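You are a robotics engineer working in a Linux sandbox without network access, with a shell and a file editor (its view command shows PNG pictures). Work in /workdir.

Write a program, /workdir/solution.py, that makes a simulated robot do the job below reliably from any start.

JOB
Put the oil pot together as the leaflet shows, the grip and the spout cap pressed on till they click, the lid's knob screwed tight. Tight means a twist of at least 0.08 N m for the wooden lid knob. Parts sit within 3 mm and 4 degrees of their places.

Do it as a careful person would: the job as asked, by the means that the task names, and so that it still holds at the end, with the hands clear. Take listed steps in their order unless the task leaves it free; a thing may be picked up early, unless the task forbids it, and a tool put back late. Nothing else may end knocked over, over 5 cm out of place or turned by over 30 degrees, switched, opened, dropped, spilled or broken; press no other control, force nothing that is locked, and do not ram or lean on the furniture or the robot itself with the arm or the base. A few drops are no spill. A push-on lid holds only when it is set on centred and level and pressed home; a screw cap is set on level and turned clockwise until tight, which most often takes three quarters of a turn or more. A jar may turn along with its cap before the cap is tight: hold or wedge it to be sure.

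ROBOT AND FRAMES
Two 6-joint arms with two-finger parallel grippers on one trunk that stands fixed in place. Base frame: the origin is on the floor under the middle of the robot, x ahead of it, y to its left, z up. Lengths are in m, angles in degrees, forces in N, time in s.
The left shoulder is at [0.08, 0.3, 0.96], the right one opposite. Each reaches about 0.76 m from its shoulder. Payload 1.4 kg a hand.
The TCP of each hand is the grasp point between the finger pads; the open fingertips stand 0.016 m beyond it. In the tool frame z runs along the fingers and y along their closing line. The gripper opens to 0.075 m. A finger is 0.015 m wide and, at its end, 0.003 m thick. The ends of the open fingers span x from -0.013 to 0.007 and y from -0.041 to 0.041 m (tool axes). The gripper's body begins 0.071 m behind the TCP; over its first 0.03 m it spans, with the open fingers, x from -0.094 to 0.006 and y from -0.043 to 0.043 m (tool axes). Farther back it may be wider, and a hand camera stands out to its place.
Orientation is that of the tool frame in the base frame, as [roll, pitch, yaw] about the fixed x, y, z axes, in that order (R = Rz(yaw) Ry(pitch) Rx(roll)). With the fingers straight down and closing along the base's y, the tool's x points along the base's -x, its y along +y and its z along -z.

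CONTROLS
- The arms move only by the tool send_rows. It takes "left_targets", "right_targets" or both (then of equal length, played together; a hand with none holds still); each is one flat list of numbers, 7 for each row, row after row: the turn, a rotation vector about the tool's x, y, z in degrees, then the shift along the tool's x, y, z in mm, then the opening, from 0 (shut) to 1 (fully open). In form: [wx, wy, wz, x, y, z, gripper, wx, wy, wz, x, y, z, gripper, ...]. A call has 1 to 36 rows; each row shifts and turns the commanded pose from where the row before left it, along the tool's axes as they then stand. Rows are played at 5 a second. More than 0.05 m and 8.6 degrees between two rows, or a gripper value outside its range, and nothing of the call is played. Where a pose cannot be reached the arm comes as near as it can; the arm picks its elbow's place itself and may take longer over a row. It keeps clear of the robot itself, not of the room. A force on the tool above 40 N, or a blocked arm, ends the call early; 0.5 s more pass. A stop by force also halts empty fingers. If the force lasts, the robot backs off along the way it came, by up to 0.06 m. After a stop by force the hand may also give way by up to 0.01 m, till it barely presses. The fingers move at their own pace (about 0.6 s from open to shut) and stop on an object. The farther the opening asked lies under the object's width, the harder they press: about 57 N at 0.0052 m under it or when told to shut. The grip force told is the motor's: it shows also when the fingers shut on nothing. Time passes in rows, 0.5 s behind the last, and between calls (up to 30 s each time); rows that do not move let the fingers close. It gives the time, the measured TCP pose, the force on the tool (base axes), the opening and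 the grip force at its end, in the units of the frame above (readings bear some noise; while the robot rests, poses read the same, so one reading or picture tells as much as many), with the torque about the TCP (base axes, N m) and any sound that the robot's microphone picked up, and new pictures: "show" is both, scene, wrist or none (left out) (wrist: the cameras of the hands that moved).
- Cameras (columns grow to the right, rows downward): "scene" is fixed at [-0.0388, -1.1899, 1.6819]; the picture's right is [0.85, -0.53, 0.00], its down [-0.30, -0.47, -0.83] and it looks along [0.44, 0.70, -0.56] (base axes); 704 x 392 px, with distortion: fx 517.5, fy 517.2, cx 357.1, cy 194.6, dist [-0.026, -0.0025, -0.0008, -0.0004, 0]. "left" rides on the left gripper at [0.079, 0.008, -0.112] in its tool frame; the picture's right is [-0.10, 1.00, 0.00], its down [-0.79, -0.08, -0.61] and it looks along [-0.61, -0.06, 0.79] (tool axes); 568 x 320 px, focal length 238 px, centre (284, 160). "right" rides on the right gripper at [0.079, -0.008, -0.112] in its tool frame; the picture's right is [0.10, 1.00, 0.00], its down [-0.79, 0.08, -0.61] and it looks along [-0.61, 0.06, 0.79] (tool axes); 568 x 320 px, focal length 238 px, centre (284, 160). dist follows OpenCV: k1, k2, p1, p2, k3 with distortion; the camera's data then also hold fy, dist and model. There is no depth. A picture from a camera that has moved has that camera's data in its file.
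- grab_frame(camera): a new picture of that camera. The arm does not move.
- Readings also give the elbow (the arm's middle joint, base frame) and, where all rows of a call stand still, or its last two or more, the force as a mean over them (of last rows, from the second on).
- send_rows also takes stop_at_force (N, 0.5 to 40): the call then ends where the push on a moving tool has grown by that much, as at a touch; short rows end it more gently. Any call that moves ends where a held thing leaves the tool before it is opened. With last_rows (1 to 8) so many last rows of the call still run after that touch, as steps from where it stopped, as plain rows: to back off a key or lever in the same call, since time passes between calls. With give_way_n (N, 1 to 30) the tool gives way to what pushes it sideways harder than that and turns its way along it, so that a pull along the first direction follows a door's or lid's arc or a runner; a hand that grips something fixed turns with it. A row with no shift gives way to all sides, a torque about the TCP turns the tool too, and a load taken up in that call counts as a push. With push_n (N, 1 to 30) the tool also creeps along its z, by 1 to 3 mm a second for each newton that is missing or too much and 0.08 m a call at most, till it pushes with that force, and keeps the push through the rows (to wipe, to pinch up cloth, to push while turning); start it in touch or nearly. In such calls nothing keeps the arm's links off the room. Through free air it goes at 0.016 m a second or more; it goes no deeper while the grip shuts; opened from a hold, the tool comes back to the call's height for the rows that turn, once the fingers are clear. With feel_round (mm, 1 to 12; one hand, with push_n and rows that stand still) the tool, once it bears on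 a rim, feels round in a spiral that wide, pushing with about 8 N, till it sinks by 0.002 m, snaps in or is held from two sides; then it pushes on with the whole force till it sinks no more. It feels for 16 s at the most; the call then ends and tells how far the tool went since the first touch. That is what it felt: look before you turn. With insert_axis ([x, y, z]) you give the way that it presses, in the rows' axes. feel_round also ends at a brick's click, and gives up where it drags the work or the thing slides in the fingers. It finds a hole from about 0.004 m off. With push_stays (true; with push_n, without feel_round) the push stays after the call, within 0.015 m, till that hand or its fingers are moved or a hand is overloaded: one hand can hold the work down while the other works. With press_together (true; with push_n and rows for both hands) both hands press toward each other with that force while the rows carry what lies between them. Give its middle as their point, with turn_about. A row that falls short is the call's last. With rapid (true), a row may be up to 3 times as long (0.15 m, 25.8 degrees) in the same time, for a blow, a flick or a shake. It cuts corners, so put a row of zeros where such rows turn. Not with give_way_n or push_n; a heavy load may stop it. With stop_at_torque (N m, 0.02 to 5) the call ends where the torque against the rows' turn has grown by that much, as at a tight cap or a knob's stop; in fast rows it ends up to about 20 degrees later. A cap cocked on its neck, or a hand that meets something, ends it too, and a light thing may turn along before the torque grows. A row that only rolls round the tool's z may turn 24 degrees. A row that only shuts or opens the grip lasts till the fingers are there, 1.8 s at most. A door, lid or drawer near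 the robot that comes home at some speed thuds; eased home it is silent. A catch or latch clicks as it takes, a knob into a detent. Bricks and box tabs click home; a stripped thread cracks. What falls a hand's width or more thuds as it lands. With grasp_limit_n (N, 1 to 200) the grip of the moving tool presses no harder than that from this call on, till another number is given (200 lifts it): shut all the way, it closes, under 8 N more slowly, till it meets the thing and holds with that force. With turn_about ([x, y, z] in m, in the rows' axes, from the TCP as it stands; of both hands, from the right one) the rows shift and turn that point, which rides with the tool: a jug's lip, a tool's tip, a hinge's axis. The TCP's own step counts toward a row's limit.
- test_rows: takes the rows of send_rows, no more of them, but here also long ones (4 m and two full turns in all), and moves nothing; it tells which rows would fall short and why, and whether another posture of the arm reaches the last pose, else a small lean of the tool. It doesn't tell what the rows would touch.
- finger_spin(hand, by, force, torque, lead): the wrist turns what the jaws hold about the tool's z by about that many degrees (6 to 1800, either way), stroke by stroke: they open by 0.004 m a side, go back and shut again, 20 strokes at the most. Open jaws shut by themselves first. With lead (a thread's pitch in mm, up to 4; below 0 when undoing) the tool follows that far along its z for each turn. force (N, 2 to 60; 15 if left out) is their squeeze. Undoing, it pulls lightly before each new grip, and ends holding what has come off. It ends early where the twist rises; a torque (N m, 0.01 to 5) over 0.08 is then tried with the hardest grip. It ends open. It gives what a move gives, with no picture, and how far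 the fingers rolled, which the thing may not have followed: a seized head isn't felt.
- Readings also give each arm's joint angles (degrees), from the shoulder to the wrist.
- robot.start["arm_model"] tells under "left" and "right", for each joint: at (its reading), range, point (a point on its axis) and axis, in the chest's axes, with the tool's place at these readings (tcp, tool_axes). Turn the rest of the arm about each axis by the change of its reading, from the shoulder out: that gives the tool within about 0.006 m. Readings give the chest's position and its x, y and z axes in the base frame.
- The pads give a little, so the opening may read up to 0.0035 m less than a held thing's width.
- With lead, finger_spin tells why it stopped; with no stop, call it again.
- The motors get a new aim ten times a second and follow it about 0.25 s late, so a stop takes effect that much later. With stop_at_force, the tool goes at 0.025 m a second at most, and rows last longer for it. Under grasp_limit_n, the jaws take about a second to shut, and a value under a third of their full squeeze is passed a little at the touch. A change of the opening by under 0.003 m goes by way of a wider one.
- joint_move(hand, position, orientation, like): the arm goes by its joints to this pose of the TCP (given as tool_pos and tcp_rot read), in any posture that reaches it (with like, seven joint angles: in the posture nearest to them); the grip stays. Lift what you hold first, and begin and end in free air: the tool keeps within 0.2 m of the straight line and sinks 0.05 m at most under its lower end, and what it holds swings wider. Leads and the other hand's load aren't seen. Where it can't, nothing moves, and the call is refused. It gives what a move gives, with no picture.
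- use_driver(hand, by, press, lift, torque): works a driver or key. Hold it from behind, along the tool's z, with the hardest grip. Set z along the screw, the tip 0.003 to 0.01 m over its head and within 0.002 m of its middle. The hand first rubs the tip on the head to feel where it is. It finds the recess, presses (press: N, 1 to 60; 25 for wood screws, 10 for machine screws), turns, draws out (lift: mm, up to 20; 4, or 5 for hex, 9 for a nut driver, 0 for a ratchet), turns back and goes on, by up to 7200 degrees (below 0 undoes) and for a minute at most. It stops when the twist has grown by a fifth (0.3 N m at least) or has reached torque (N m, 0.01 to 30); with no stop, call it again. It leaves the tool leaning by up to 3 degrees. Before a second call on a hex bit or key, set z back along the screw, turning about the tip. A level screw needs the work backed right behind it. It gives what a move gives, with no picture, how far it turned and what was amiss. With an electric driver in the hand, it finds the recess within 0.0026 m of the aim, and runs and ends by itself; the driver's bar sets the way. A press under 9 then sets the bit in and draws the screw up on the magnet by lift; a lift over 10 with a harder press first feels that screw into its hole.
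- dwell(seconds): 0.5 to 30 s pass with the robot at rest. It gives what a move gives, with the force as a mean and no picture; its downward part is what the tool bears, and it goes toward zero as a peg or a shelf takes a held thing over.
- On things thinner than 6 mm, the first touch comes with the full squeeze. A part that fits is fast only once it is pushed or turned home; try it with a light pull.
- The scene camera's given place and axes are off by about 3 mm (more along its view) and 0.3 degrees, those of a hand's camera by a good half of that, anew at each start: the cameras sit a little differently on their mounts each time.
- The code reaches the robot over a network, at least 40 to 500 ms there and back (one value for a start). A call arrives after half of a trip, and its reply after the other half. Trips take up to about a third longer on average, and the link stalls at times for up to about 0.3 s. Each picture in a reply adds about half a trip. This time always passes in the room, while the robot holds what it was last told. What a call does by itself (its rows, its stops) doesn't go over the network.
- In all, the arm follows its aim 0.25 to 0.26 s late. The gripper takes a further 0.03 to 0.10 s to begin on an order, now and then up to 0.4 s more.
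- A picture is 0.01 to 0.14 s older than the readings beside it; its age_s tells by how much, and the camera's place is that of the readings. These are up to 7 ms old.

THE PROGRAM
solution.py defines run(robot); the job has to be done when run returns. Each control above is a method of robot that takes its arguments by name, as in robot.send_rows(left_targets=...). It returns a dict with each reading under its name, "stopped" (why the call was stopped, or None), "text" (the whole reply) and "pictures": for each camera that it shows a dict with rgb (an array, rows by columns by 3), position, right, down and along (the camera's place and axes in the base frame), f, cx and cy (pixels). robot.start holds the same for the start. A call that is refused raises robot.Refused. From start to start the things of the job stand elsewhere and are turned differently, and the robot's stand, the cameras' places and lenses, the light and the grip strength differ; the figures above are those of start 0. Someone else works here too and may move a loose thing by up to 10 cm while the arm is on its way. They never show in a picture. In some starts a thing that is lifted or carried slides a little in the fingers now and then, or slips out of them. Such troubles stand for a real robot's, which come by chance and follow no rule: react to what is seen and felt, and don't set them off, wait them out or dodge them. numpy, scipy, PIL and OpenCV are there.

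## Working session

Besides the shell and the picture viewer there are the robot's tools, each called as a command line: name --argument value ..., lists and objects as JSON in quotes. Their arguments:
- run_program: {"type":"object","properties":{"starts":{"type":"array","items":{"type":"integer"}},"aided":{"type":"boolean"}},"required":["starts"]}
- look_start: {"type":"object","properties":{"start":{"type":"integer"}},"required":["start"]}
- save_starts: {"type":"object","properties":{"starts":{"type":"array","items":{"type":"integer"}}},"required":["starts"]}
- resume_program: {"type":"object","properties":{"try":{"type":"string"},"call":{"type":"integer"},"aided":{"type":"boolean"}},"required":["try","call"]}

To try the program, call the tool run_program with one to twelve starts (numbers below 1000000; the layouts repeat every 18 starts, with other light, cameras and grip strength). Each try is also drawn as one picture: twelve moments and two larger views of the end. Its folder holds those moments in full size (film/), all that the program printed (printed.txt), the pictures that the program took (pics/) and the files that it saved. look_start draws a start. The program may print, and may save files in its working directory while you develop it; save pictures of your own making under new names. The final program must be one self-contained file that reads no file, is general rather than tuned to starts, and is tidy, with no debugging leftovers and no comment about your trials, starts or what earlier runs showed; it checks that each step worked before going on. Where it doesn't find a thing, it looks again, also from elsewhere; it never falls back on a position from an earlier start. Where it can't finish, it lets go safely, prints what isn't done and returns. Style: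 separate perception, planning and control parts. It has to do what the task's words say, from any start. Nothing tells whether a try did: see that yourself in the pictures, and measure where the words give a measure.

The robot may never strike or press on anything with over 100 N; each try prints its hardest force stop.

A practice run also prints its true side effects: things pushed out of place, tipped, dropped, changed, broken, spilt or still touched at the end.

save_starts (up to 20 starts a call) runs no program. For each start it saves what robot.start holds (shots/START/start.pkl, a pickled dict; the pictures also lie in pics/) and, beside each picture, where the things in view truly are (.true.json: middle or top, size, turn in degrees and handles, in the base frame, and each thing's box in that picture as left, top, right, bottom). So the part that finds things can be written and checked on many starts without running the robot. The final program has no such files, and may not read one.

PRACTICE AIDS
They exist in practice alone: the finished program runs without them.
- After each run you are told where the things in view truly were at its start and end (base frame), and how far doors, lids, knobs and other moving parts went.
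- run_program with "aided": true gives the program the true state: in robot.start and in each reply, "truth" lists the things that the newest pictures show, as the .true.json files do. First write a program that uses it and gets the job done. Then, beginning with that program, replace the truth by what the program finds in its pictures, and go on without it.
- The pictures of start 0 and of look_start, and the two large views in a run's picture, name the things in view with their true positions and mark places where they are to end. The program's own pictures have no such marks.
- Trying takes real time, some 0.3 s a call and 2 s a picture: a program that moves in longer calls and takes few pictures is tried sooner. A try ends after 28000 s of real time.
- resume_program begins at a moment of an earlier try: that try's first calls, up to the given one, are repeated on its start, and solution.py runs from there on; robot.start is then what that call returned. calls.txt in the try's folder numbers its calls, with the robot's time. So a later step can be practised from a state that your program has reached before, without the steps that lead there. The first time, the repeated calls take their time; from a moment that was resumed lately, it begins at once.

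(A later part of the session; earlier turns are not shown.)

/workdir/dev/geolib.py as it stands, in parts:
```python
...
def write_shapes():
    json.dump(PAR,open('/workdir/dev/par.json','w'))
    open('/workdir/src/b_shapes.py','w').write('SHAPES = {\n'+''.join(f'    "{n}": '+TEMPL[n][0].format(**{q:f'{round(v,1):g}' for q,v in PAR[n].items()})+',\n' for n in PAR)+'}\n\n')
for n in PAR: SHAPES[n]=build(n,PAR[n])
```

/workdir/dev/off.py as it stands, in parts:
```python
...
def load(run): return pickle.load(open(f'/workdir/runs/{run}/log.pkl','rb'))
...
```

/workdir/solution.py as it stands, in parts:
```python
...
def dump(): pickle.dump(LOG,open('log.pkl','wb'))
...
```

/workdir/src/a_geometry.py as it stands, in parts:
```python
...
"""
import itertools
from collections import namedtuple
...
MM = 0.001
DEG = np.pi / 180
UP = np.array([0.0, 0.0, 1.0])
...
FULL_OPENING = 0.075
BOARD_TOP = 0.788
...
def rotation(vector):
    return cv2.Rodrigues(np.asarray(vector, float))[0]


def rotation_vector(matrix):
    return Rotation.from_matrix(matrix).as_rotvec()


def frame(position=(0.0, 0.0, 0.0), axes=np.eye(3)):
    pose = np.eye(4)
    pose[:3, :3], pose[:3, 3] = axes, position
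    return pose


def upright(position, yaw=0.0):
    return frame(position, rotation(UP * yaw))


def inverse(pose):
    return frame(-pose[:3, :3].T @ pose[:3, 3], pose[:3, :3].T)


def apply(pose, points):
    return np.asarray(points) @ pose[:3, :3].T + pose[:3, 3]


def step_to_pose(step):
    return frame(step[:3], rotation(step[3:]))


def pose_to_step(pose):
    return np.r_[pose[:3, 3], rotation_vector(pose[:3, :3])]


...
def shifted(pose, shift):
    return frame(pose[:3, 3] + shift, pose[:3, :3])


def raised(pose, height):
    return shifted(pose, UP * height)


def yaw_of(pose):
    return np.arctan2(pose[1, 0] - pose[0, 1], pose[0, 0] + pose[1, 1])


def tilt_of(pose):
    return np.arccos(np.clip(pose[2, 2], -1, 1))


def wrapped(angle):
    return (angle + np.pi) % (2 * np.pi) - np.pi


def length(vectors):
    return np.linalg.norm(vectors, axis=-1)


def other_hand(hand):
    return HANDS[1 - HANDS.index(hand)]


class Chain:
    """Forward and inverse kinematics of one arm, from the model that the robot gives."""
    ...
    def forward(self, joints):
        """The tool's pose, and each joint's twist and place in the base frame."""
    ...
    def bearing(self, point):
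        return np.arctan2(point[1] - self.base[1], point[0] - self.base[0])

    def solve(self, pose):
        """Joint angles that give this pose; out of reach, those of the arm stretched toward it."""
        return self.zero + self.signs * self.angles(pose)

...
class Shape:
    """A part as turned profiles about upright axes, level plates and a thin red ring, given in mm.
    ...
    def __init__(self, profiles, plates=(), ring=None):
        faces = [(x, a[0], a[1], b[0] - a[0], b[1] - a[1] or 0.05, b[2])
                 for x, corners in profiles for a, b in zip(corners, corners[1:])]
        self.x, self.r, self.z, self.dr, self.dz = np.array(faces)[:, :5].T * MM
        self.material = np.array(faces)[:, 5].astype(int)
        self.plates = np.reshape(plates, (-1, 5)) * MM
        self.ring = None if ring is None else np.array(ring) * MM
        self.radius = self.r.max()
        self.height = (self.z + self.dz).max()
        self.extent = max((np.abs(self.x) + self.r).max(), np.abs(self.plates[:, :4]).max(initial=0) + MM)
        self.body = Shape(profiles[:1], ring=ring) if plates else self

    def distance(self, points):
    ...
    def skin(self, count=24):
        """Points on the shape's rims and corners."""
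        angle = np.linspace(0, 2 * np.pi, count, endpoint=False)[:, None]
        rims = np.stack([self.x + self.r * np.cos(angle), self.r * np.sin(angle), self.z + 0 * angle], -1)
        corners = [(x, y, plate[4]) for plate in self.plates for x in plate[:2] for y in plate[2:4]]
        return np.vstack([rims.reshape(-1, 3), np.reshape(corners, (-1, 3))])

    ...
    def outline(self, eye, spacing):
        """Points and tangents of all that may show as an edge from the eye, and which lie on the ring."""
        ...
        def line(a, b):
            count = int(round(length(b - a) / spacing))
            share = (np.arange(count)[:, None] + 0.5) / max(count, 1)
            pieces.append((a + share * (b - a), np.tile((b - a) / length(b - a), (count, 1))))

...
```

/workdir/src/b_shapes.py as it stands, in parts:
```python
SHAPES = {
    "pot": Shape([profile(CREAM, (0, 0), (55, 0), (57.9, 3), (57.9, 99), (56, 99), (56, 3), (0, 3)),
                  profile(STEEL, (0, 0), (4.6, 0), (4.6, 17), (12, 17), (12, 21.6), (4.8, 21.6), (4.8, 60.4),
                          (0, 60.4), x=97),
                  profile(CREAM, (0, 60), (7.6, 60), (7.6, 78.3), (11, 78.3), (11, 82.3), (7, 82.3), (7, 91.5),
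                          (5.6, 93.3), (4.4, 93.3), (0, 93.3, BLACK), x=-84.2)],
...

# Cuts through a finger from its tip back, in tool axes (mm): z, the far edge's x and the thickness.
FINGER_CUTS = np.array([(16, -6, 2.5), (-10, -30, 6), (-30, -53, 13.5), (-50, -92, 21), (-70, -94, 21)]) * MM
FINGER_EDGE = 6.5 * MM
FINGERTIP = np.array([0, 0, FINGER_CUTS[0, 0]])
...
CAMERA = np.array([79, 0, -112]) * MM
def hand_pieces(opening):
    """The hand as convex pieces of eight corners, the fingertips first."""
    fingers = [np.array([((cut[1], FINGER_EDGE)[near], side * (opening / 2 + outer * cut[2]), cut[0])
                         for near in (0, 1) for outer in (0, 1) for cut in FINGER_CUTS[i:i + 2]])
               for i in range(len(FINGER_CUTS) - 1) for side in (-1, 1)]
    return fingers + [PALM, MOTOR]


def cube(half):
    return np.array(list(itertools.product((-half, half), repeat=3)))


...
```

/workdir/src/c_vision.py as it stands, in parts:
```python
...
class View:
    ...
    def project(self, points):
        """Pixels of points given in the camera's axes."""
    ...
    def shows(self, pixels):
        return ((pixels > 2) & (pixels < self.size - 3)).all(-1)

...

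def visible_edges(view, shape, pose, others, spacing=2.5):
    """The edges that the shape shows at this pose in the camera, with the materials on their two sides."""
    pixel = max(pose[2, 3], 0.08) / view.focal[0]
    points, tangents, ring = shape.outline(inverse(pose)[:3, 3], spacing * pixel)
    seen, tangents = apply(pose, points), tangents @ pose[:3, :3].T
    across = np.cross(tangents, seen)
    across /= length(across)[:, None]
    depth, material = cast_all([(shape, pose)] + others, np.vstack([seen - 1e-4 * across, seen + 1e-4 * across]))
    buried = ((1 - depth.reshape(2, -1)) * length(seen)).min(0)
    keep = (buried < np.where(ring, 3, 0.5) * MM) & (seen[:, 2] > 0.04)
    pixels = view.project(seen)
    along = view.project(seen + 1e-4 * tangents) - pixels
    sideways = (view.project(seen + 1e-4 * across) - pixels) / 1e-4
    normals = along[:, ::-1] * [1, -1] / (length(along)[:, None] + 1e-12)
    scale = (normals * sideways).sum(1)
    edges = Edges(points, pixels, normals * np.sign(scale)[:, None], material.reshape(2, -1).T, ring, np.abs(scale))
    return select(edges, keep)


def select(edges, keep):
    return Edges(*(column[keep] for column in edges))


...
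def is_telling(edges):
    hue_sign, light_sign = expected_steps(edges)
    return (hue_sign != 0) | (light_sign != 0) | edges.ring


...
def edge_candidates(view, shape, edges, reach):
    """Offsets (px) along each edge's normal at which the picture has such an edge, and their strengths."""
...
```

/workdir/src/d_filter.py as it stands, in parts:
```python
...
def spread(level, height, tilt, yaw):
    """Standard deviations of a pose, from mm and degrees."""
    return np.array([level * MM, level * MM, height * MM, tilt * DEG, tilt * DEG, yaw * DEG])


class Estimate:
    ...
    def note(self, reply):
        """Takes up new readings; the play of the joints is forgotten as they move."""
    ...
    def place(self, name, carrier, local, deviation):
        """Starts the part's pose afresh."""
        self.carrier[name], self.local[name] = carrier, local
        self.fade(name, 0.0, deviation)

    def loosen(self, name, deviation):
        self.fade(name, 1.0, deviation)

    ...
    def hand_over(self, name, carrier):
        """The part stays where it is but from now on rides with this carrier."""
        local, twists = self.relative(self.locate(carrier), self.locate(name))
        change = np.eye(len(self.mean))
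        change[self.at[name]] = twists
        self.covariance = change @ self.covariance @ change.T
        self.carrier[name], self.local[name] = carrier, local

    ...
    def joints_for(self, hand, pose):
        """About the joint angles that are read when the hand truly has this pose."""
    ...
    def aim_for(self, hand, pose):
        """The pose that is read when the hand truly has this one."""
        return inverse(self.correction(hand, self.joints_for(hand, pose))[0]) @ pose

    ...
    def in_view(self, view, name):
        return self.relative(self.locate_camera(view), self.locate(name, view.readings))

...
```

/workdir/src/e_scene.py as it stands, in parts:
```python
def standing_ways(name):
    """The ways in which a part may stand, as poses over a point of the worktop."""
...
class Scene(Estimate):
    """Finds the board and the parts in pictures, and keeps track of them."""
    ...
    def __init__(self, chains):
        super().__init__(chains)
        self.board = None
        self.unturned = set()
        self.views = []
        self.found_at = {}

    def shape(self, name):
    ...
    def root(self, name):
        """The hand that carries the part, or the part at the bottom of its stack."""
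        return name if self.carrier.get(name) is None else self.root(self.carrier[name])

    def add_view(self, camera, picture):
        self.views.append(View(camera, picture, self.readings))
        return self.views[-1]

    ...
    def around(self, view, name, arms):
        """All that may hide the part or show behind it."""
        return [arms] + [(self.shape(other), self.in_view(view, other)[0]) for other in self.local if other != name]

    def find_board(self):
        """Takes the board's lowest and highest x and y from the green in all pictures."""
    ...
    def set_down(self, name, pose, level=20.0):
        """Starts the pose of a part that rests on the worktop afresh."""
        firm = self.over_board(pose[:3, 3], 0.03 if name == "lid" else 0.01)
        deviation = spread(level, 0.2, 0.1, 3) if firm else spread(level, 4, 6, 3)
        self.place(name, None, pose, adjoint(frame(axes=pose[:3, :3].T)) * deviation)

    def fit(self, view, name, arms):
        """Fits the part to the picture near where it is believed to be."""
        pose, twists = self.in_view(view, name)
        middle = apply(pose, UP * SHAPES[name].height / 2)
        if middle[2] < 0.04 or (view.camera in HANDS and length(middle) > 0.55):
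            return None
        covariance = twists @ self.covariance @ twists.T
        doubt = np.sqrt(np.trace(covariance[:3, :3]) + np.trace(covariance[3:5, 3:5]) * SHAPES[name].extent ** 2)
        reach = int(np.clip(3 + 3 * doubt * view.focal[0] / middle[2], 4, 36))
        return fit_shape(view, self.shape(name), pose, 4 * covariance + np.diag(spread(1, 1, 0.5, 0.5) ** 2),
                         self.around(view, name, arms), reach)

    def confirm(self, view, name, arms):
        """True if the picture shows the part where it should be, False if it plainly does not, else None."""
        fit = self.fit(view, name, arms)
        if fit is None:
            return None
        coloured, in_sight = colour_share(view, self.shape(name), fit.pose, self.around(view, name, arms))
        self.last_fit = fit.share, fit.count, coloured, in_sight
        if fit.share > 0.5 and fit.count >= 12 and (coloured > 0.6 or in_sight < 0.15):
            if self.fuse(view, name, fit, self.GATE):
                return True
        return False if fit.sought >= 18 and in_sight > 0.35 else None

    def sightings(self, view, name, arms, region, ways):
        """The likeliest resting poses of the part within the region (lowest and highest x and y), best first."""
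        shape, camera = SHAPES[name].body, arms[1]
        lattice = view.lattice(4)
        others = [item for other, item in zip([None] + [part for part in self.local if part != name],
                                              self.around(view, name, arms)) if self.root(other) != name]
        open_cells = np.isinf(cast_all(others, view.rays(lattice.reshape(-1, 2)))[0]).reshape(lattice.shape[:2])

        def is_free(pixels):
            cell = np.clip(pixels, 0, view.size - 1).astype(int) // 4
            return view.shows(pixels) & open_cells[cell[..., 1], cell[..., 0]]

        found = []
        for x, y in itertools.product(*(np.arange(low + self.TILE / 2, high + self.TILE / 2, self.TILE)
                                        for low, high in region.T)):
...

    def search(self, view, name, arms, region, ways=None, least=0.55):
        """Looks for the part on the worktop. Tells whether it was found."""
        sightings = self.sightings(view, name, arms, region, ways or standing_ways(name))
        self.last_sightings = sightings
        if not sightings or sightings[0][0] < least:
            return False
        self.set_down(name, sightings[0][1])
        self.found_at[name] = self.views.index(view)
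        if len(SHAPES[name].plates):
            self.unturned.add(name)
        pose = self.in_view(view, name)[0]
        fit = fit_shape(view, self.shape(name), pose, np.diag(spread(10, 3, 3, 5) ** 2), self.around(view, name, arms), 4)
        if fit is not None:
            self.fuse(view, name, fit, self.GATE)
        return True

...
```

```bash
cd /workdir && export OMP_NUM_THREADS=1; python - <<'E'
s=open('src/a_geometry.py').read()
s=s.replace('''        self.body = Shape(profiles[:1], ring=ring) if plates else self
''','''        self.design = profiles, plates, ring
        self.body = Shape([item for item in profiles if item[0] == 0], ring=ring) if plates else self

    def carrying(self, riders):
        """The shape together with the round bodies of others, each given with the place (m) of its foot."""
        profiles, plates, ring = self.design
        more = [(round(foot[0] / MM, 1), [(r, z + foot[2] / MM, material) for r, z, material in rider.design[0][0][1]])
                for rider, foot in riders]
        return Shape(profiles + more, plates, ring)
''')
open('src/a_geometry.py','w').write(s)
s=open('src/b_shapes.py').read()
s=s.replace('''# Cuts through a finger''','''# Where each part goes, in the leaflet's order: on which part, the place of its foot there, and how far it slides in.
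Seat = namedtuple("Seat", "carrier foot depth")
SEATS = {name: Seat(carrier, np.array([x, 0, z]) * MM, depth * MM) for name, carrier, x, z, depth in (
    ("grip", "pot", 97, 21.6, 39), ("cap", "pot", -84.2, 82.3, 11), ("cup", "pot", 0, 42.4, 58),
    ("cartridge", "cup", 0, 1.5, 77), ("strainer", "cup", 0, 55, 23), ("lid", "strainer", 0, 16.6, 7),
    ("knob", "lid", 0, 25.6, 9.4))}


def foot_on_pot(name):
    return np.zeros(3) if name == "pot" else SEATS[name].foot + foot_on_pot(SEATS[name].carrier)


# Cuts through a finger''')
open('src/b_shapes.py','w').write(s)

s=open('src/e_scene.py').read()
s=s.replace('''    def add_view(''','''    def whole(self, name):
        """The part's shape with all that has been put on it."""
        return SHAPES[name].carrying([(SHAPES[part], foot_on_pot(part)) for part in self.local
                                      if part != name and self.root(part) == name])

    def apart(self, view, name, arms):
        """The arms and the parts that do not belong to this part's stack."""
        return [arms] + [(self.shape(part), self.in_view(view, part)[0]) for part in self.local if self.root(part) != name]

    def add_view(''')
s=s.replace('''        shape, camera = SHAPES[name].body, arms[1]
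        lattice = view.lattice(4)
        others = [item for other, item in zip([None] + [part for part in self.local if part != name],
                                              self.around(view, name, arms)) if self.root(other) != name]
''','''        shape, camera, others = self.whole(name).body, arms[1], self.apart(view, name, arms)
        lattice = view.lattice(4)
''')
a=s.index('    def search(self')
s=s[:a]+'''    def search(self, view, name, arms, region, ways=None):
        """Looks for the part on the worktop. Tells whether it was found."""
        sightings = self.sightings(view, name, arms, region, ways or standing_ways(name))
        self.last_sightings = sightings
        if not sightings or sightings[0][0] < (0.55 if view.camera in HANDS else 0.68):
            return False
        pose = sightings[0][1]
        if self.root(name) == name and name in self.local and length((self.pose(name) - pose)[:2, 3]) < 8 * MM:
            pose = pose @ upright((0, 0, 0), yaw_of(inverse(pose) @ self.pose(name)))
        else:
            self.found_at[name] = self.views.index(view)
            if len(SHAPES[name].plates):
                self.unturned.add(name)
        self.set_down(name, pose)
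        for part in SHAPES:
            if self.root(part) == name:
                self.confirm(view, part, arms, 5)
        return True

    def find_turn(self, name):
        """Finds which way the pot's handle or the strainer's tab points, from the pictures since it was found."""
        turns = np.arange(0, 360, 3) * DEG
        scores = np.zeros(len(turns))
        shape = self.whole(name)
        for view in self.views[self.found_at[name]:][-8:]:
            pose = self.in_view(view, name)[0]
            if pose[2, 3] < 0.05 or not view.shows(view.project(pose[:3, 3])):
                continue
            others = self.apart(view, name, self.arms(view))
            for i, turn in enumerate(turns):
                edges = visible_edges(view, shape, pose @ upright((0, 0, 0), turn), others, shape.radius + 4 * MM)
                edges = select(edges, is_telling(edges) & view.shows(edges.pixels))
                if len(edges.points):
                    scores[i] += (edge_candidates(view, shape, edges, 2)[1].max(1) - 0.2).sum()
        best = scores.argmax()
        rival = scores[np.abs(wrapped(turns - turns[best])) > 25 * DEG].max()
        self.last_turn = scores[best], rival
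        if scores[best] > max(1.6 * rival, rival + 7, 9):
            self.turn(name, turns[best])
            self.unturned.discard(name)

    def study(self, view):
        """Checks each known part against the picture, and seeks nearby those that have left their places.

        Gives the verdict on each part.
        """
        arms = self.arms(view)
        verdicts = {name: self.confirm(view, name, arms) for name in SHAPES if name in self.local}
        for name in [name for name in verdicts if self.carrier[name] is None]:
            stack = [verdict for part, verdict in verdicts.items() if self.root(part) == name]
            if False in stack and True not in stack:
                verdicts[name] = self.search(view, name, arms, self.pose(name)[:2, 3] + np.array([[-0.14], [0.14]]))
        for name, verdict in verdicts.items():
            if verdict is not None and (verdict or view.camera in HANDS):
                self.doubts[name] = 0 if verdict else self.doubts.get(name, 0) + 1
        return verdicts

    def missing(self):
        """The parts that were never found, or that pictures have repeatedly failed to show."""
        return [name for name in SHAPES
                if name not in self.local or (self.carrier[name] is None and self.doubts.get(name, 0) > 1)]

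    def seek_missing(self, view):
        region = self.board + [[-0.03, -0.12], [0.05, 0.12]]
        for name in self.missing():
            if view.camera in HANDS or name not in ("lid", "strainer"):
                if self.search(view, name, self.arms(view), region):
                    self.doubts[name] = 0


'''
s=s.replace("self.found_at = {}\n","self.found_at, self.doubts = {}, {}\n")
s=s.replace("def fit(self, view, name, arms):","def fit(self, view, name, arms, farthest):").replace("4, 36))","4, farthest))").replace("def confirm(self, view, name, arms):","def confirm(self, view, name, arms, farthest=36):").replace("self.fit(view, name, arms)","self.fit(view, name, arms, farthest)")
open('src/e_scene.py','w').write(s)
s=open('src/c_vision.py').read()
s=s.replace("def visible_edges(view, shape, pose, others, spacing=2.5):","def visible_edges(view, shape, pose, others, beyond=0.0):").replace('''    points, tangents, ring = shape.outline(inverse(pose)[:3, 3], spacing * pixel)
''','''    outline = shape.outline(inverse(pose)[:3, 3], 2.5 * pixel)
    points, tangents, ring = (column[length(outline[0][:, :2]) >= beyond] for column in outline)
''')
open('src/c_vision.py','w').write(s)
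E
cat > src/f_planning.py <<'E'
# ======================================================================================
# Planning
# ======================================================================================

# How each part is pinched: the points (mm, with the fingers closing along y) where the lowest corner
# of the fingertips may go, the width between the pads, and the play to leave a side when closing in.
Pinch = namedtuple("Pinch", "points width play")
PINCHES = {name: Pinch(np.array(points) * MM, width * MM, play * MM) for name, points, width, play in (
    ("grip", [(0, 0, 36)], 27.8, 8), ("cap", [(0, 0, 3)], 21.8, 8), ("cup", [(0, 51, 62), (0, -51, 62)], 1.5, 8),
    ("cartridge", [(0, 0, 28)], 55.8, 8), ("strainer", [(-71, 0, 11), (70, 0, 11)], 22.4, 8),
    ("lid", [(0, 0, 17)], 23.4, 8), ("knob", [(0, 0, 7)], 33.8, 8))}

Carry = namedtuple("Carry", "cost hand pick place")  # pick and place: the tool's pose in the part's axes


def tool_axes(heading, lean):
    """Fingers pointing down and leaning toward the heading, with a level closing line."""
    return rotation(UP * heading) @ rotation([0, -lean, 0]) @ np.diag([-1.0, 1, -1])


def grasps(name):
    """The ways to hold the part, each with its lean and the tool poses (part's axes) that are alike to the part."""
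    for lean, (side, point) in itertools.product(np.arange(0, 65, 5) * DEG, enumerate(PINCHES[name].points)):
        axes = tool_axes(0, lean)
        tool = frame(point + UP * FINGER_EDGE * np.sin(lean) - axes @ FINGERTIP, axes)
        spins = [(90, -90)[side]] if name == "strainer" else range(0, 360, 12)
        yield lean, [upright((0, 0, 0), spin * DEG) @ tool for spin in spins]


@functools.lru_cache(maxsize=None)
def hand_cloud(opening_mm):
    """Points all over the hand in tool axes, and the extra room that each needs."""
    points, room = [CAMERA + [[6 * MM, 0, -8 * MM]]], [[0.036]]
    for number, piece in enumerate(hand_pieces(opening_mm * MM)):
        box, spacing = piece.reshape(2, 2, 2, 3), (4 if number < 4 else 12) * MM
        for axis in range(3):
            count = int(length(np.diff(box, axis=axis)).max() / spacing) + 2
            box = np.linspace(box.take(0, axis), box.take(1, axis), count, axis=axis)
        shell = np.ones(box.shape[:3], bool)
        shell[1:-1, 1:-1, 1:-1] = False
        points.append(box[shell])
        room.append(np.full(shell.sum(), 0.0 if number < 4 else 4 * MM))
    return np.vstack(points), np.concatenate(room)


class Space:
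    """The room that one hand has, with the parts and the other arm as they now stand."""

    def __init__(self, scene, hand, without=(), other_arm=True):
        self.scene, self.hand, self.chain = scene, hand, scene.chains[hand]
        self.parts = [(SHAPES[name], inverse(scene.pose(name)), name in scene.unturned) for name in scene.local
                      if name not in without and scene.root(name) != hand]
        self.load = [apply(inverse(scene.pose(hand)) @ scene.pose(name), SHAPES[name].skin())
                     for name in scene.local if name not in without and scene.root(name) == hand]
        self.other = None
        if other_arm:
            reading = scene.readings[other_hand(hand)]
            body = apply(scene.pose(other_hand(hand)), np.vstack([hand_cloud(75)[0][::3], CAMERA + cube(0.022)]))
            self.other = cKDTree(np.vstack([body, self.links(scene.chains[other_hand(hand)], reading.joints)]))

    @staticmethod
    def links(chain, joints):
        points = chain.forward(joints)[2]
        return (np.linspace(points[2:4], points[3:5], 6).reshape(-1, 1, 3) + cube(0.03)).reshape(-1, 3)

    def gap(self, tool, opening, load=(), floor=True):
        """The least distance from the hand, and what it holds, to anything else."""
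        points, room = hand_cloud(round(opening / MM))
        points = apply(tool, np.vstack([points, *self.load, *load]))
        room = np.r_[room, np.zeros(len(points) - len(room))]
        x, height = points[:, 0], points[:, 2] - BOARD_TOP
        distance = np.minimum(height + (0 if floor else 0.02) * (room == 0), np.maximum(x - 0.15, height - 0.11))
        if self.scene.board is not None:  # behind the board stand the leaflet and kitchen things
            distance = np.minimum(distance, 0.85 * (self.scene.board[1, 0] + 0.03 + 0.55 * height - x))
        for shape, to_part, unturned in self.parts:
            local = apply(to_part, points)
            outside = np.maximum(length(local[:, :2]) - shape.extent, local[:, 2] - shape.height)
            near = outside < 0.04
            if near.any():
                distance[near] = np.minimum(distance[near], outside[near] if unturned else shape.distance(local[near]))
        gap = (distance - room).min()
        if self.other is not None:
            own = np.vstack([points[::5], self.links(self.chain, self.chain.solve(tool))])
            gap = min(gap, self.other.query(own, distance_upper_bound=0.08)[0].min() - 0.03)
        return min(gap, 0.04)

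    def strain(self, tool):
        """The cost of the arm's posture at this pose; infinite out of reach."""
        joints = self.scene.joints_for(self.hand, tool)
        room = self.chain.room(joints)
        if room < 2.5 * DEG:
            return np.inf
        return 3 * DEG / room + 0.4 * (joints[5] / (90 * DEG)) ** 2 + 0.4 * ((joints[4] - np.pi / 2) / (60 * DEG)) ** 2

    def is_clear(self, path, opening, margin):
        """Whether the tool poses keep the margin, or near their two ends as much of it as these have."""
        ends = [(pose, self.gap(pose, opening)) for pose in (path[0], path[-1])]
        for pose in path[1:-1]:
            needed = min(gap - 1.5 * MM + 0.25 * max(length((pose - end)[:3, 3]) - 0.02, 0) for end, gap in ends)
            if self.gap(pose, opening) < min(margin, needed):
                return False
        return True

    def route(self, goal, opening):
        """Tool poses that lead clear of things from where the hand is to the goal, or None."""
        start = self.scene.pose(self.hand)
        first, last = self.chain.solve(start), self.chain.solve(goal)
        back = np.array([0, -DEG, 0, 0, 0, 0])
        lifts = sorted(itertools.product((0, 5, 10, 16, 24), repeat=2), key=sum)
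        detours = [[first + a * back, last + b * back] for a, b in lifts]
        drawn_in = [np.r_[joints[0], np.radians([-15, 105, 55, 90, 0])] for joints in (first, last)]
        detours += [[first + a * back, *drawn_in, last + b * back] for a, b in lifts[::3]]
        for margin, detour in itertools.product((0.018, 0.008), detours):
            path, corners = [start], [first] + detour + [last]
            for a, b in zip(corners, corners[1:]):
                count = int(np.ceil(np.abs((b - a) * [1, 1, 0.7, 0.5, 0.5, 0.4]).max() / (2.5 * DEG)))
                path += [self.chain.forward(joints)[0] for joints in np.linspace(a, b, count + 1)[1:]]
            path = path[:max(len(path) - 1, 1)] + [goal]
            if self.is_clear(path, opening, margin):
                return path[1:]
        return None

    def viewpoints(self, target, distance, opening, preference):
        """Tool poses from which the hand's camera has the target clear of the fingers, best first."""
        sight = np.array([-np.sin(19 * DEG), 0, np.cos(19 * DEG)])
        choices = []
        for turn, lean, stretch in itertools.product(range(-90, 91, 15), range(0, 56, 9), (1.0, 1.2, 1.45)):
            heading = self.chain.bearing(target) + turn * DEG
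            axes = tool_axes(heading, lean * DEG)
            tool = frame(target - axes @ (CAMERA + sight * distance * stretch), axes)
            choices.append((self.strain(tool) + 2 * (stretch - 1) + preference(heading, lean * DEG), tool))
        choices = sorted((item for item in choices if np.isfinite(item[0])), key=lambda item: item[0])
        return (tool for _, tool in choices if self.gap(tool, opening) > 0.022)


class Stop:
    """A place where a part is taken up or put down, reached straight from above."""

    def __init__(self, scene, name, pose, rise, play):
        self.pose, self.rise, self.opening = pose, rise, PINCHES[name].width + 2 * play
        self.spaces = {hand: Space(scene, hand, [name], other_arm=False) for hand in HANDS}
        self.choices = {(hand, number): sorted(((self.strain(hand, pose @ tool), i, tool) for i, tool in enumerate(tools)))
                        for hand in HANDS for number, (_, tools) in enumerate(grasps(name))}
        self.best = functools.lru_cache(maxsize=None)(self.choose)

    def strain(self, hand, tool):
        if tool[2, 2] > -0.35:
            return np.inf
        strain = self.spaces[hand].strain(raised(tool, self.rise))
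        return max(strain, self.spaces[hand].strain(tool)) if np.isfinite(strain) else strain

    def least(self, key):
        return self.choices[key][0][0]

    def choose(self, key):
        """The cost and tool pose (part's axes) of the best among the alike poses for this hand and grasp."""
        best = np.inf, None
        for strain, _, tool in self.choices[key]:
            if strain >= best[0]:
                break
            gap = min(self.spaces[key[0]].gap(raised(self.pose @ tool, height), self.opening, floor=False)
                      for height in (0, 0.015, 0.035))
            cost = strain + 3 * max(1 - gap / 0.012, 0) ** 2
            if gap > 1.5 * MM and cost < best[0]:
                best = cost, tool
        return best


def plan_carry(name, start, end):
    """The best hand and grasp to take the part from one stop to another."""
    leans = [(lean - 15 * DEG) ** 2 / (25 * DEG) ** 2 for lean, _ in grasps(name)]
    best = Carry(np.inf, None, None, None)
    for bound, key in sorted((leans[key[1]] + start.least(key) + end.least(key), key) for key in start.choices):
        if bound >= best.cost:
            break
        (taking, pick), (putting, place) = start.best(key), end.best(key)
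        if leans[key[1]] + taking + putting < best.cost:
            best = Carry(leans[key[1]] + taking + putting, key[0], pick, place)
    return best


E
sed -i 's/^import itertools/import functools\nimport itertools/' src/a_geometry.py
cat > src/g_arm.py <<'E'
# ======================================================================================
# Control: the arms
# ======================================================================================

class Setback(Exception):
    """A step went wrong in a way that a fresh attempt may mend."""


class Arm:
    """Moves one hand to true poses, allowing for the errors of its readings and its soft joints."""

    def __init__(self, robot, scene, hand):
        self.robot, self.scene, self.hand = robot, scene, hand
        self.aim = self.reading.pose
        self.opening = FULL_OPENING
        self.heard = ""

    @property
    def reading(self):
        return self.scene.readings[self.hand]

    @property
    def pose(self):
        return self.scene.pose(self.hand)

    def play(self, aims, rest=0, stride=0.03, **options):
        """Sends the commanded pose through the aims. Tells whether all rows were played."""
        rows, reached = [], []
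        for aim in aims:
            start = reached[-1] if reached else self.aim
            step = pose_to_step(inverse(start) @ aim)
            count = int(max(length(step[:3]) / stride, length(step[3:]) / (8 * DEG))) + 1
            reached += [start @ step_to_pose(step * (k + 1) / count) for k in range(count)]
        reached += [reached[-1] if reached else self.aim] * rest
        for before, after in zip([self.aim] + reached, reached):
            step = pose_to_step(inverse(before) @ after)
            rows.append([*step[3:] / DEG, *step[:3] / MM, self.opening / FULL_OPENING])
        for first in range(0, len(rows), 36):
            reply = self.robot.send_rows(**{self.hand + "_targets": np.ravel(rows[first:first + 36]).tolist()}, **options)
            self.scene.note(reply)
            self.heard += reply["text"]
            self.aim = reached[:first + 36][-1]
            if reply["stopped"] or "out of reach" in reply["text"]:
                self.aim = self.reading.pose
                return False
        return True

    def follow(self, path, rest=2, **options):
        return self.play([self.scene.aim_for(self.hand, pose) for pose in path], rest, **options)

    def come_to_rest(self):
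        for _ in range(4):
            before = self.reading.pose
            self.scene.note(self.robot.dwell(seconds=0.5))
            if length((self.reading.pose - before)[:3, 3]) < 0.6 * MM:
                return

    def travel(self, goal, opening=None):
        """Goes to the pose by a clear route, with the fingers set to the opening on the way."""
        opening = self.opening if opening is None else opening
        path = Space(self.scene, self.hand).route(goal, max(opening, self.reading.opening))
        if path is None:
            raise Setback(f"the {self.hand} hand has no clear way")
        self.opening = opening
        if not self.follow(path):
            raise Setback(f"the {self.hand} hand was stopped on its way")

    def error(self, goal):
        """The shift and turn (base axes) that the hand lacks to the goal."""
        pose = self.pose
        return np.r_[(goal - pose)[:3, 3], rotation_vector(goal[:3, :3] @ pose[:3, :3].T)]

    def nudge(self, step, **options):
        """Shifts and turns the aim so that the hand truly moves by this step (base axes)."""
        pose = self.pose
        goal = frame(pose[:3, 3] + step[:3], rotation(step[3:]) @ pose[:3, :3])
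        change = inverse(self.scene.aim_for(self.hand, pose)) @ self.scene.aim_for(self.hand, goal)
        return self.play([self.aim @ change], **{"stride": 0.008, **options})

    def settle(self, goal, level=0.8 * MM, height=1.5 * MM, attempts=8):
        """Corrects the aim till the hand truly rests at the goal."""
        for _ in range(attempts):
            error = self.error(goal)
            if length(error[:2]) < level and abs(error[2]) < height and length(error[3:]) < 0.8 * DEG:
                return True
            self.nudge(error * min(0.8, 0.006 / length(error[:3])))
        return False

    def set_fingers(self, opening, **options):
        self.opening = min(opening, FULL_OPENING)
        self.play([], rest=2, **options)


E
cat > src/h_job.py <<'E'
# ======================================================================================
# Control: the job
# ======================================================================================

class Job:
    HOVER = 0.05
    STANDOFF = 0.010

    def __init__(self, robot):
        self.robot = robot
        self.scene = Scene({hand: Chain(robot.start, hand) for hand in HANDS})
        self.scene.note(robot.start)
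        self.arms = {hand: Arm(robot, self.scene, hand) for hand in HANDS}

    # Looking

    def picture(self, camera):
        if camera in HANDS:
            self.arms[camera].come_to_rest()
        return self.scene.add_view(camera, self.robot.grab_frame(camera=camera)["pictures"][camera])

    def look(self, camera):
        return self.scene.study(self.picture(camera))

    def rest_pose(self, hand):
        base = self.scene.chains[hand].base
        heading = np.sign(base[1]) * 20 * DEG
        return frame(base + rotation(UP * heading) @ [0.24, 0, 0.08], tool_axes(heading, 8 * DEG))

    def park(self, hand):
        if length(self.arms[hand].error(self.rest_pose(hand))[:3]) > 0.03:
            self.arms[hand].travel(self.rest_pose(hand))

    def view_from(self, hand, target, distance, preference=lambda heading, lean: lean):
        """Brings the hand's camera to a view of the target. Tells whether there was one."""
        arm = self.arms[hand]
        space = Space(self.scene, hand)
        for tool in itertools.islice(space.viewpoints(target, distance, arm.reading.opening, preference), 3):
            if space.route(tool, arm.reading.opening) is not None:
                arm.travel(tool)
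                return True
        return False

    def survey(self):
        """Raises the hands, and finds the board and the parts."""
        scene = self.scene
        for hand, arm in self.arms.items():
            arm.follow([shifted(arm.pose, [-0.02, 0, max(0.95 - arm.pose[2, 3], 0)]), self.rest_pose(hand)])
        overview = self.picture("scene")
        scene.find_board()
        middle = 0.47 if scene.board is None else scene.board[:, 0].mean()
        for hand, arm in self.arms.items():
            base = scene.chains[hand].base
            reach = np.clip(middle - 0.14, 0.26, 0.36)
            for turn, more in ((-20, 0.0), (10, 0.0), (40, 0.03)):
                heading = -np.sign(base[1]) * turn * DEG
                arm.travel(frame(base + rotation(UP * heading) @ [reach + more, 0, 0.07], tool_axes(heading, 8 * DEG)))
                self.picture(hand)
            self.park(hand)
        scene.find_board()
        if scene.board is None:
            raise Setback("the board is not in sight")
        for view in scene.views:
            scene.study(view)
            scene.seek_missing(view)
        scene.study(overview)
        scene.find_board()
        for name in list(scene.unturned):
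            scene.found_at[name] = 0
            scene.find_turn(name)

    # Taking

    def seat_pose(self, name):
        pot = self.scene.pose("pot")
        return frame(apply(self.scene.pose(SEATS[name].carrier), SEATS[name].foot), pot[:3, :3])

    def plan(self, name):
        start = Stop(self.scene, name, self.scene.pose(name), self.HOVER, PINCHES[name].play)
        early = 0.016 if name == "cartridge" else 0.0
        end = Stop(self.scene, name, raised(self.seat_pose(name), early), SEATS[name].depth + self.STANDOFF - early, 2 * MM)
        return plan_carry(name, start, end)

    def take(self, name, carry):
        scene, arm, pinch = self.scene, self.arms[carry.hand], PINCHES[name]
        self.park(other_hand(carry.hand))
        planned = scene.pose(name)
        arm.travel(raised(planned @ carry.pick, self.HOVER), min(pinch.width + 2 * pinch.play, FULL_OPENING))
        if not self.look(arm.hand).get(name):
            raise Setback(f"the {name} is not where it was")
        if length(pose_to_step(inverse(planned) @ scene.pose(name)) * [1, 1, 1, 0.05, 0.05, 0.05]) > 0.012:
            raise Setback(f"the {name} has moved")
        tool = scene.pose(name) @ carry.pick
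        arm.follow([raised(tool, 0.014)], stride=0.012)
        arm.settle(raised(tool, 0.010), 1.5 * MM, 4 * MM)
        arm.settle(tool, 1.2 * MM, 1 * MM)
        arm.set_fingers(0.0, grasp_limit_n=40)
        if abs(arm.reading.opening - pinch.width) > 5 * MM:
            raise Setback(f"the fingers missed the {name}")
        scene.hand_over(name, arm.hand)
        scene.loosen(name, spread(1, 0.5, 0.7, 2))
        arm.follow([raised(tool, self.HOVER)], stride=0.01)
        self.look(arm.hand)

    def tool_for(self, name, carry, pose):
        """Where the tool must be for the held part to have this pose."""
        tool = pose @ inverse(self.scene.local[name])
        if name == "strainer":
            return tool
        spin = yaw_of(carry.place @ self.scene.local[name])
        return pose @ upright((0, 0, 0), spin) @ inverse(self.scene.local[name])

    def bring(self, name, carry):
        scene, arm, seat = self.scene, self.arms[carry.hand], SEATS[name]
        arm.travel(self.tool_for(name, carry, raised(self.seat_pose(name), seat.depth + self.STANDOFF + 0.004)))
        self.look(arm.hand)
        own = np.arctan2(-arm.pose[1, 0], -arm.pose[0, 0])
        target = raised(self.seat_pose(name), seat.depth + 0.005)[:3, 3]
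        if self.view_from(other_hand(arm.hand), target, 0.24,
                          lambda heading, lean: 2 * np.cos(heading - own) ** 2 + 2 * abs(lean - 40 * DEG)):
            self.look(other_hand(arm.hand))


E
cat > dev/spy.py <<'E'
import pickle, os, time, traceback
np.set_printoptions(suppress=True,linewidth=220,precision=1)
U=spread(1,1,1,1)
TN={'pot':'oil pot','cup':'filter cup','lid':'oil pot lid','strainer':'mesh strainer','cartridge':'charcoal cartridge','grip':'wooden grip','knob':'wooden lid knob','cap':'spout cap'}
MID={'pot':[7,0,50],'strainer':[0,-13.5,12.3],'cup':[0,0,39],'lid':[0,0,17.4],'cartridge':[0,0,21],'grip':[0,0,33],'knob':[0,0,13],'cap':[0,0,9]}
TRACE=[None]
def say(*a):
    if TRACE[0] is None: TRACE[0]=open('trace.txt','w')
    print(f'[{SPY.n}]',*a,file=TRACE[0],flush=True)
class Spy:
    def __init__(s): s.n=0; s.log=[]; s.truth={}; s.pics=[]; s.last=None
    def see(s,r):
        for th in r.get('truth') or []: s.truth[th['name']]=th
    def __getattr__(s,k):
        f=getattr(s.robot,k)
        if k in('start','Refused'): return f
        def call(**kw):
            r=f(**kw); s.n+=1; s.see(r); s.last=r
            s.log.append(dict(r,call=k,args=kw,n=s.n))
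            odd=[l for l in r['text'].split('\n') if l.strip() and not l.startswith(('time_s','left_','right_','chest','truth'))]
            if k!='grab_frame' and (r['stopped'] or len(odd)>1 or any(w in r['text'] for w in('click','thud','crack','sound')) or set(kw)-{'left_targets','right_targets','seconds'}): say('  TEXT',{a:b for a,b in kw.items() if 'targets' not in a},' | '.join(odd)[:700])
            return r
        return call
SPY=Spy()
def tdiff(scene,n):
    th=SPY.truth.get(TN[n])
    if th is None or n not in scene.local: return ''
    T=scene.pose(n); return f"err{(apply(T,np.array(MID[n])*MM)-th['centre'])*1000} tilt {tilt_of(T)/DEG:.1f}/{th['tilt']}"+(f" yaw {wrapped(yaw_of(T)-th['yaw']*DEG)/DEG:.1f}" if n in('pot','strainer') else '')
def wrap(cls,name,after=None,before=None):
    f=getattr(cls,name)
    def g(self,*a,**k):
        if before: before(self,*a,**k)
        r=f(self,*a,**k)
        if after: after(self,r,*a,**k)
        return r
    setattr(cls,name,g)
NOTES=[]
def _b(self,*a): self.last_fit=None; self.surprise=-1
def _a(self,r,view,name,*a):
    if self.last_fit: NOTES.append(f"{name[:4]}{'+' if r else '?' if r is None else '-'}%.2f/%d/%.1f/%.1f/%.0f"%(*self.last_fit,self.surprise))
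wrap(Scene,'confirm',_a,_b)
def _a(self,r,view):
    say('look',self.views.index(view),view.camera,' '.join(NOTES).replace('0.','.')); NOTES.clear()
    SPY.pics.append(dict(n=SPY.n,i=self.views.index(view),cam=view.camera,P={n:self.in_view(view,n)[0] for n in self.local},arms=(self.arms(view)[0].planes,self.arms(view)[0].first,self.arms(view)[1])))
wrap(Scene,'study',_a)
wrap(Scene,'search',lambda self,r,view,name,*a:self.last_sightings and say('  search',self.views.index(view),name,r,[(round(float(s),2),(p[:2,3]*1000).round().tolist()) for s,p in self.last_sightings[:2]],tdiff(self,name)))
wrap(Scene,'find_turn',lambda self,r,name:say('  turn',name,np.array(self.last_turn),tdiff(self,name)))
wrap(Arm,'settle',lambda self,r,goal,*a,**k:say('  settle',self.hand,r,self.error(goal)/U))
wrap(Arm,'set_fingers',lambda self,r,o,**k:say('  fingers',self.hand,round(o*1000,1),'->',round(self.reading.opening*1000,1),SPY.last[self.hand+'_gripper_force']))
wrap(Arm,'travel',lambda self,r,goal,*a:say('  travel',self.hand,goal[:3,3]*1000,'q',(self.reading.joints/DEG).round(),'err',self.error(goal)/U))
SK=('mean','covariance','local','carrier','board','unturned','doubts')
def checkpoint(job,tag):
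    sc=job.scene
    pickle.dump(dict(n=SPY.n,start={k:v for k,v in job.first.items() if k!='pictures'},scene={k:getattr(sc,k) for k in SK},slack={h:sc.readings[h].slack for h in HANDS},arms={h:(a.aim,a.opening) for h,a in job.arms.items()},extra=getattr(job,'extra',None)),open(f'ck_{tag}.pkl','wb')); say('CHECKPOINT',tag)
def begin(robot):
    SPY.robot=robot; SPY.see(robot.start); SPY.log.append(dict(robot.start,call='start',n=0))
    if robot.start.get('time_s',1)>0:
        ck=pickle.load(open(open('/workdir/dev/resume.txt').read().strip(),'rb')); SPY.start=ck['start']; job=Job(SPY); job.first=ck['start']; SPY.n=ck['n']
        job.scene.note(SPY.dwell(seconds=0.5))
        for k,v in ck['scene'].items(): setattr(job.scene,k,v)
        for h,a in job.arms.items(): a.aim,a.opening=ck['arms'][h]; job.scene.readings[h].slack[:]=ck['slack'][h]
        job.extra=ck['extra']; job.resumed=True; job.scene.found_at={n:0 for n in SHAPES}
    else:
        job=Job(SPY); job.first=robot.start; job.resumed=False
    return job
def finish():
    pickle.dump((SPY.log,SPY.pics),open('spy.pkl','wb'))
E
cat > dev/x1.py <<'E'
def state(job,name,arm,tag):
    sc=job.scene; rel=(sc.pose(name)-job.seat_pose(name))[:3,3]*1000
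    say(tag,'rel',rel,'lag',(arm.reading.pose-arm.aim)[:3,3]*1000,'F',arm.reading.force,'w',round(arm.reading.opening*1000,1))
def truth(job,*names):
    SPY.grab_frame(camera='scene')
    for n in names: th=SPY.truth[TN[n]]; say('   TRUE',n,th['centre'],th['yaw'],th['tilt'],tdiff(job.scene,n))
def run(robot):
    job=begin(robot); sc=job.scene
    try:
        t=time.time(); job.survey(); say('survey',time.time()-t,sc.board*1000)
        for n in SHAPES: say(n,tdiff(sc,n))
        for name in ('grip','cap'):
            checkpoint(job,name); t=time.time()
            carry=job.plan(name); say('plan',name,carry.cost,carry.hand,180-tilt_of(carry.pick)/DEG,time.time()-t)
            job.take(name,carry); say(name,tdiff(sc,name),pose_to_step(sc.local[name]@carry.pick)/U)
            job.bring(name,carry); say(name,tdiff(sc,name),'pot',tdiff(sc,'pot'))
            arm=job.arms[carry.hand]; seat=SEATS[name]
            goal=lambda h:job.tool_for(name,carry,raised(job.seat_pose(name),h))
            arm.settle(goal(seat.depth+0.006),0.7*MM,2*MM)
            job.extra=tuple(carry); checkpoint(job,name+'_over')
            for k in range(30):
                e=arm.error(goal(0)); e[:2]*=0.6; e[3:]*=0.5; left=-e[2]; e[2]=-0.003
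                ok=arm.nudge(e); state(job,name,arm,'down')
                if not ok or (arm.reading.pose-arm.aim)[2,3]>0.012 or 'click' in SPY.last['text']: break
            job.look(other_hand(arm.hand)); truth(job,name,'pot')
            if 'click' not in arm.heard:
                for f in (12,20,30):
                    arm.play([],rest=8,push_n=f,insert_axis=(arm.pose[:3,:3].T@-UP).tolist()); state(job,name,arm,'push')
                    job.look(other_hand(arm.hand))
                    if 'click' in arm.heard: break
                truth(job,name,'pot')
            arm.heard=''
            arm.set_fingers(PINCHES[name].width+0.008); state(job,name,arm,'open')
            sc.place(name,'pot',frame(seat.foot),spread(0.5,2,1,1)); sc.loosen('pot',spread(3,0,0,2))
            arm.follow([raised(arm.pose,0.045)],stride=0.01); state(job,name,arm,'up')
            job.look(arm.hand); job.look(other_hand(arm.hand)); truth(job,name,'pot'); say(name,pose_to_step(sc.local[name])/U)
    except Exception: traceback.print_exc(); say(traceback.format_exc())
    finish()
E
cat > mk.sh <<'E'
#!/bin/sh
cd /workdir; cat src/[a-z]_*.py > solution.py; for f in "$@"; do cat dev/$f.py >> solution.py; done; python -m py_compile solution.py
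E
chmod +x mk.sh; ./mk.sh spy x1
```

```text
(no output)
```

run_program --starts '[1]' --aided true

```text
start 1: the program ran to its end; ended at 194 s after 103 calls; force stops 0; side effects: op cap is still touched; picture: runs/008_start1/film.png
truly, at the start (base frame, m): oil pot middle [0.496, 0.007, 0.838], turned -91.0 degrees; filter cup middle [0.508, 0.208, 0.827], turned -91.0 degrees; charcoal cartridge middle [0.411, -0.347, 0.809], turned -106.0 degrees; mesh strainer middle [0.49, -0.191, 0.8], turned -91.0 degrees; oil pot lid middle [0.408, 0.4, 0.805], turned -101.0 degrees; wooden lid knob middle [0.378, -0.249, 0.801], turned 36.0 degrees; wooden grip middle [0.362, 0.077, 0.821], turned 93.0 degrees; spout cap middle [0.393, 0.019, 0.797], turned -51.0 degrees; chilli middle [0.645, -0.3, 0.813], turned -96.0 degrees; chilli middle [0.685, -0.3, 0.812], turned -82.0 degrees; green prep board middle [0.466, 0.014, 0.784], turned -91.0 degrees; garlic bulb middle [0.75, -0.25, 0.828], turned -90.0 degrees; wooden board middle [0.75, -0.295, 0.791], turned 0.0 degrees; oil pot leaflet middle [0.715, -0.005, 0.9], turned -90.0 degrees; dry goods cupboard door middle [0.369, -0.246, 0.448], turned to 0.0 degrees (shut 0.0, open 108.0); ginger root middle [0.84, -0.295, 0.816], turned -70.0 degrees
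truly, at the end (base frame, m): oil pot middle [0.456, -0.204, 0.838], turned -107.0 degrees; filter cup middle [0.508, 0.209, 0.827], turned -91.0 degrees; charcoal cartridge middle [0.408, -0.367, 0.809], turned -97.0 degrees; mesh strainer middle [0.474, -0.328, 0.8], turned -90.0 degrees; oil pot lid middle [0.408, 0.4, 0.805], turned -101.0 degrees; wooden lid knob middle [0.378, -0.249, 0.801], turned 36.0 degrees; wooden grip middle [0.43, -0.291, 0.843], turned 34.0 degrees; spout cap middle [0.446, 0.038, 0.865], turned -1.0 degrees; green prep board middle [0.466, 0.014, 0.784], turned -91.0 degrees; oil pot leaflet middle [0.715, -0.005, 0.9], turned -90.0 degrees; top drawer middle [0.571, 0.182, 0.672], slid to 0.0 (shut 0.0, open 0.475); white bowl with a dark rim middle [0.68, 0.25, 0.81], turned -90.0 degrees; second drawer middle [0.571, 0.182, 0.553], slid to 0.0 (shut 0.0, open 0.475); chilli middle [0.645, -0.3, 0.813], turned -96.0 degrees; garlic bulb middle [0.75, -0.25, 0.828], turned -90.0 degrees; chilli middle [0.685, -0.3, 0.812], turned -82.0 degrees
truly, parts that move: dry goods cupboard door turns from 0 (shut) to 108 (open) degrees: 0 at the start, 0 to 0 on the way, 0 at the end; right knob of the stove turns from 0 (shut) to 160 (open) degrees: 0 at the start, 0 to 0 on the way, 0 at the end; top drawer slides from 0 (shut) to 475 (open) mm: 0 at the start, 0 to 0 on the way, 0 at the end; second drawer slides from 0 (shut) to 475 (open) mm: 0 at the start, 0 to 0 on the way, 0 at the end
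Traceback (most recent call last):
  File "solution.py", line 1480, in run
    job.bring(name,carry); say(name,tdiff(sc,name),'pot',tdiff(sc,'pot'))
    ~~~~~~~~~^^^^^^^^^^^^
  File "solution.py", line 1389, in bring
    arm.travel(self.tool_for(name, carry, raised(self.seat_pose(name), seat.depth + self.STANDOFF + 0.004)))
    ~~~~~~~~~~^^^^^^^^^^^^^^^^^^^^^^^^^^^^^^^^^^^^^^^^^^^^^^^^^^^^^^^^^^^^^^^^^^^^^^^^^^^^^^^^^^^^^^^^^^^^^^
  File "solution.py", line 1430, in g
    r=f(self,*a,**k)
  File "solution.py", line 1247, in travel
    raise Setback(f"the {self.hand} hand was stopped on its way")
<run_path>.Setback: the left hand was stopped on its way
```

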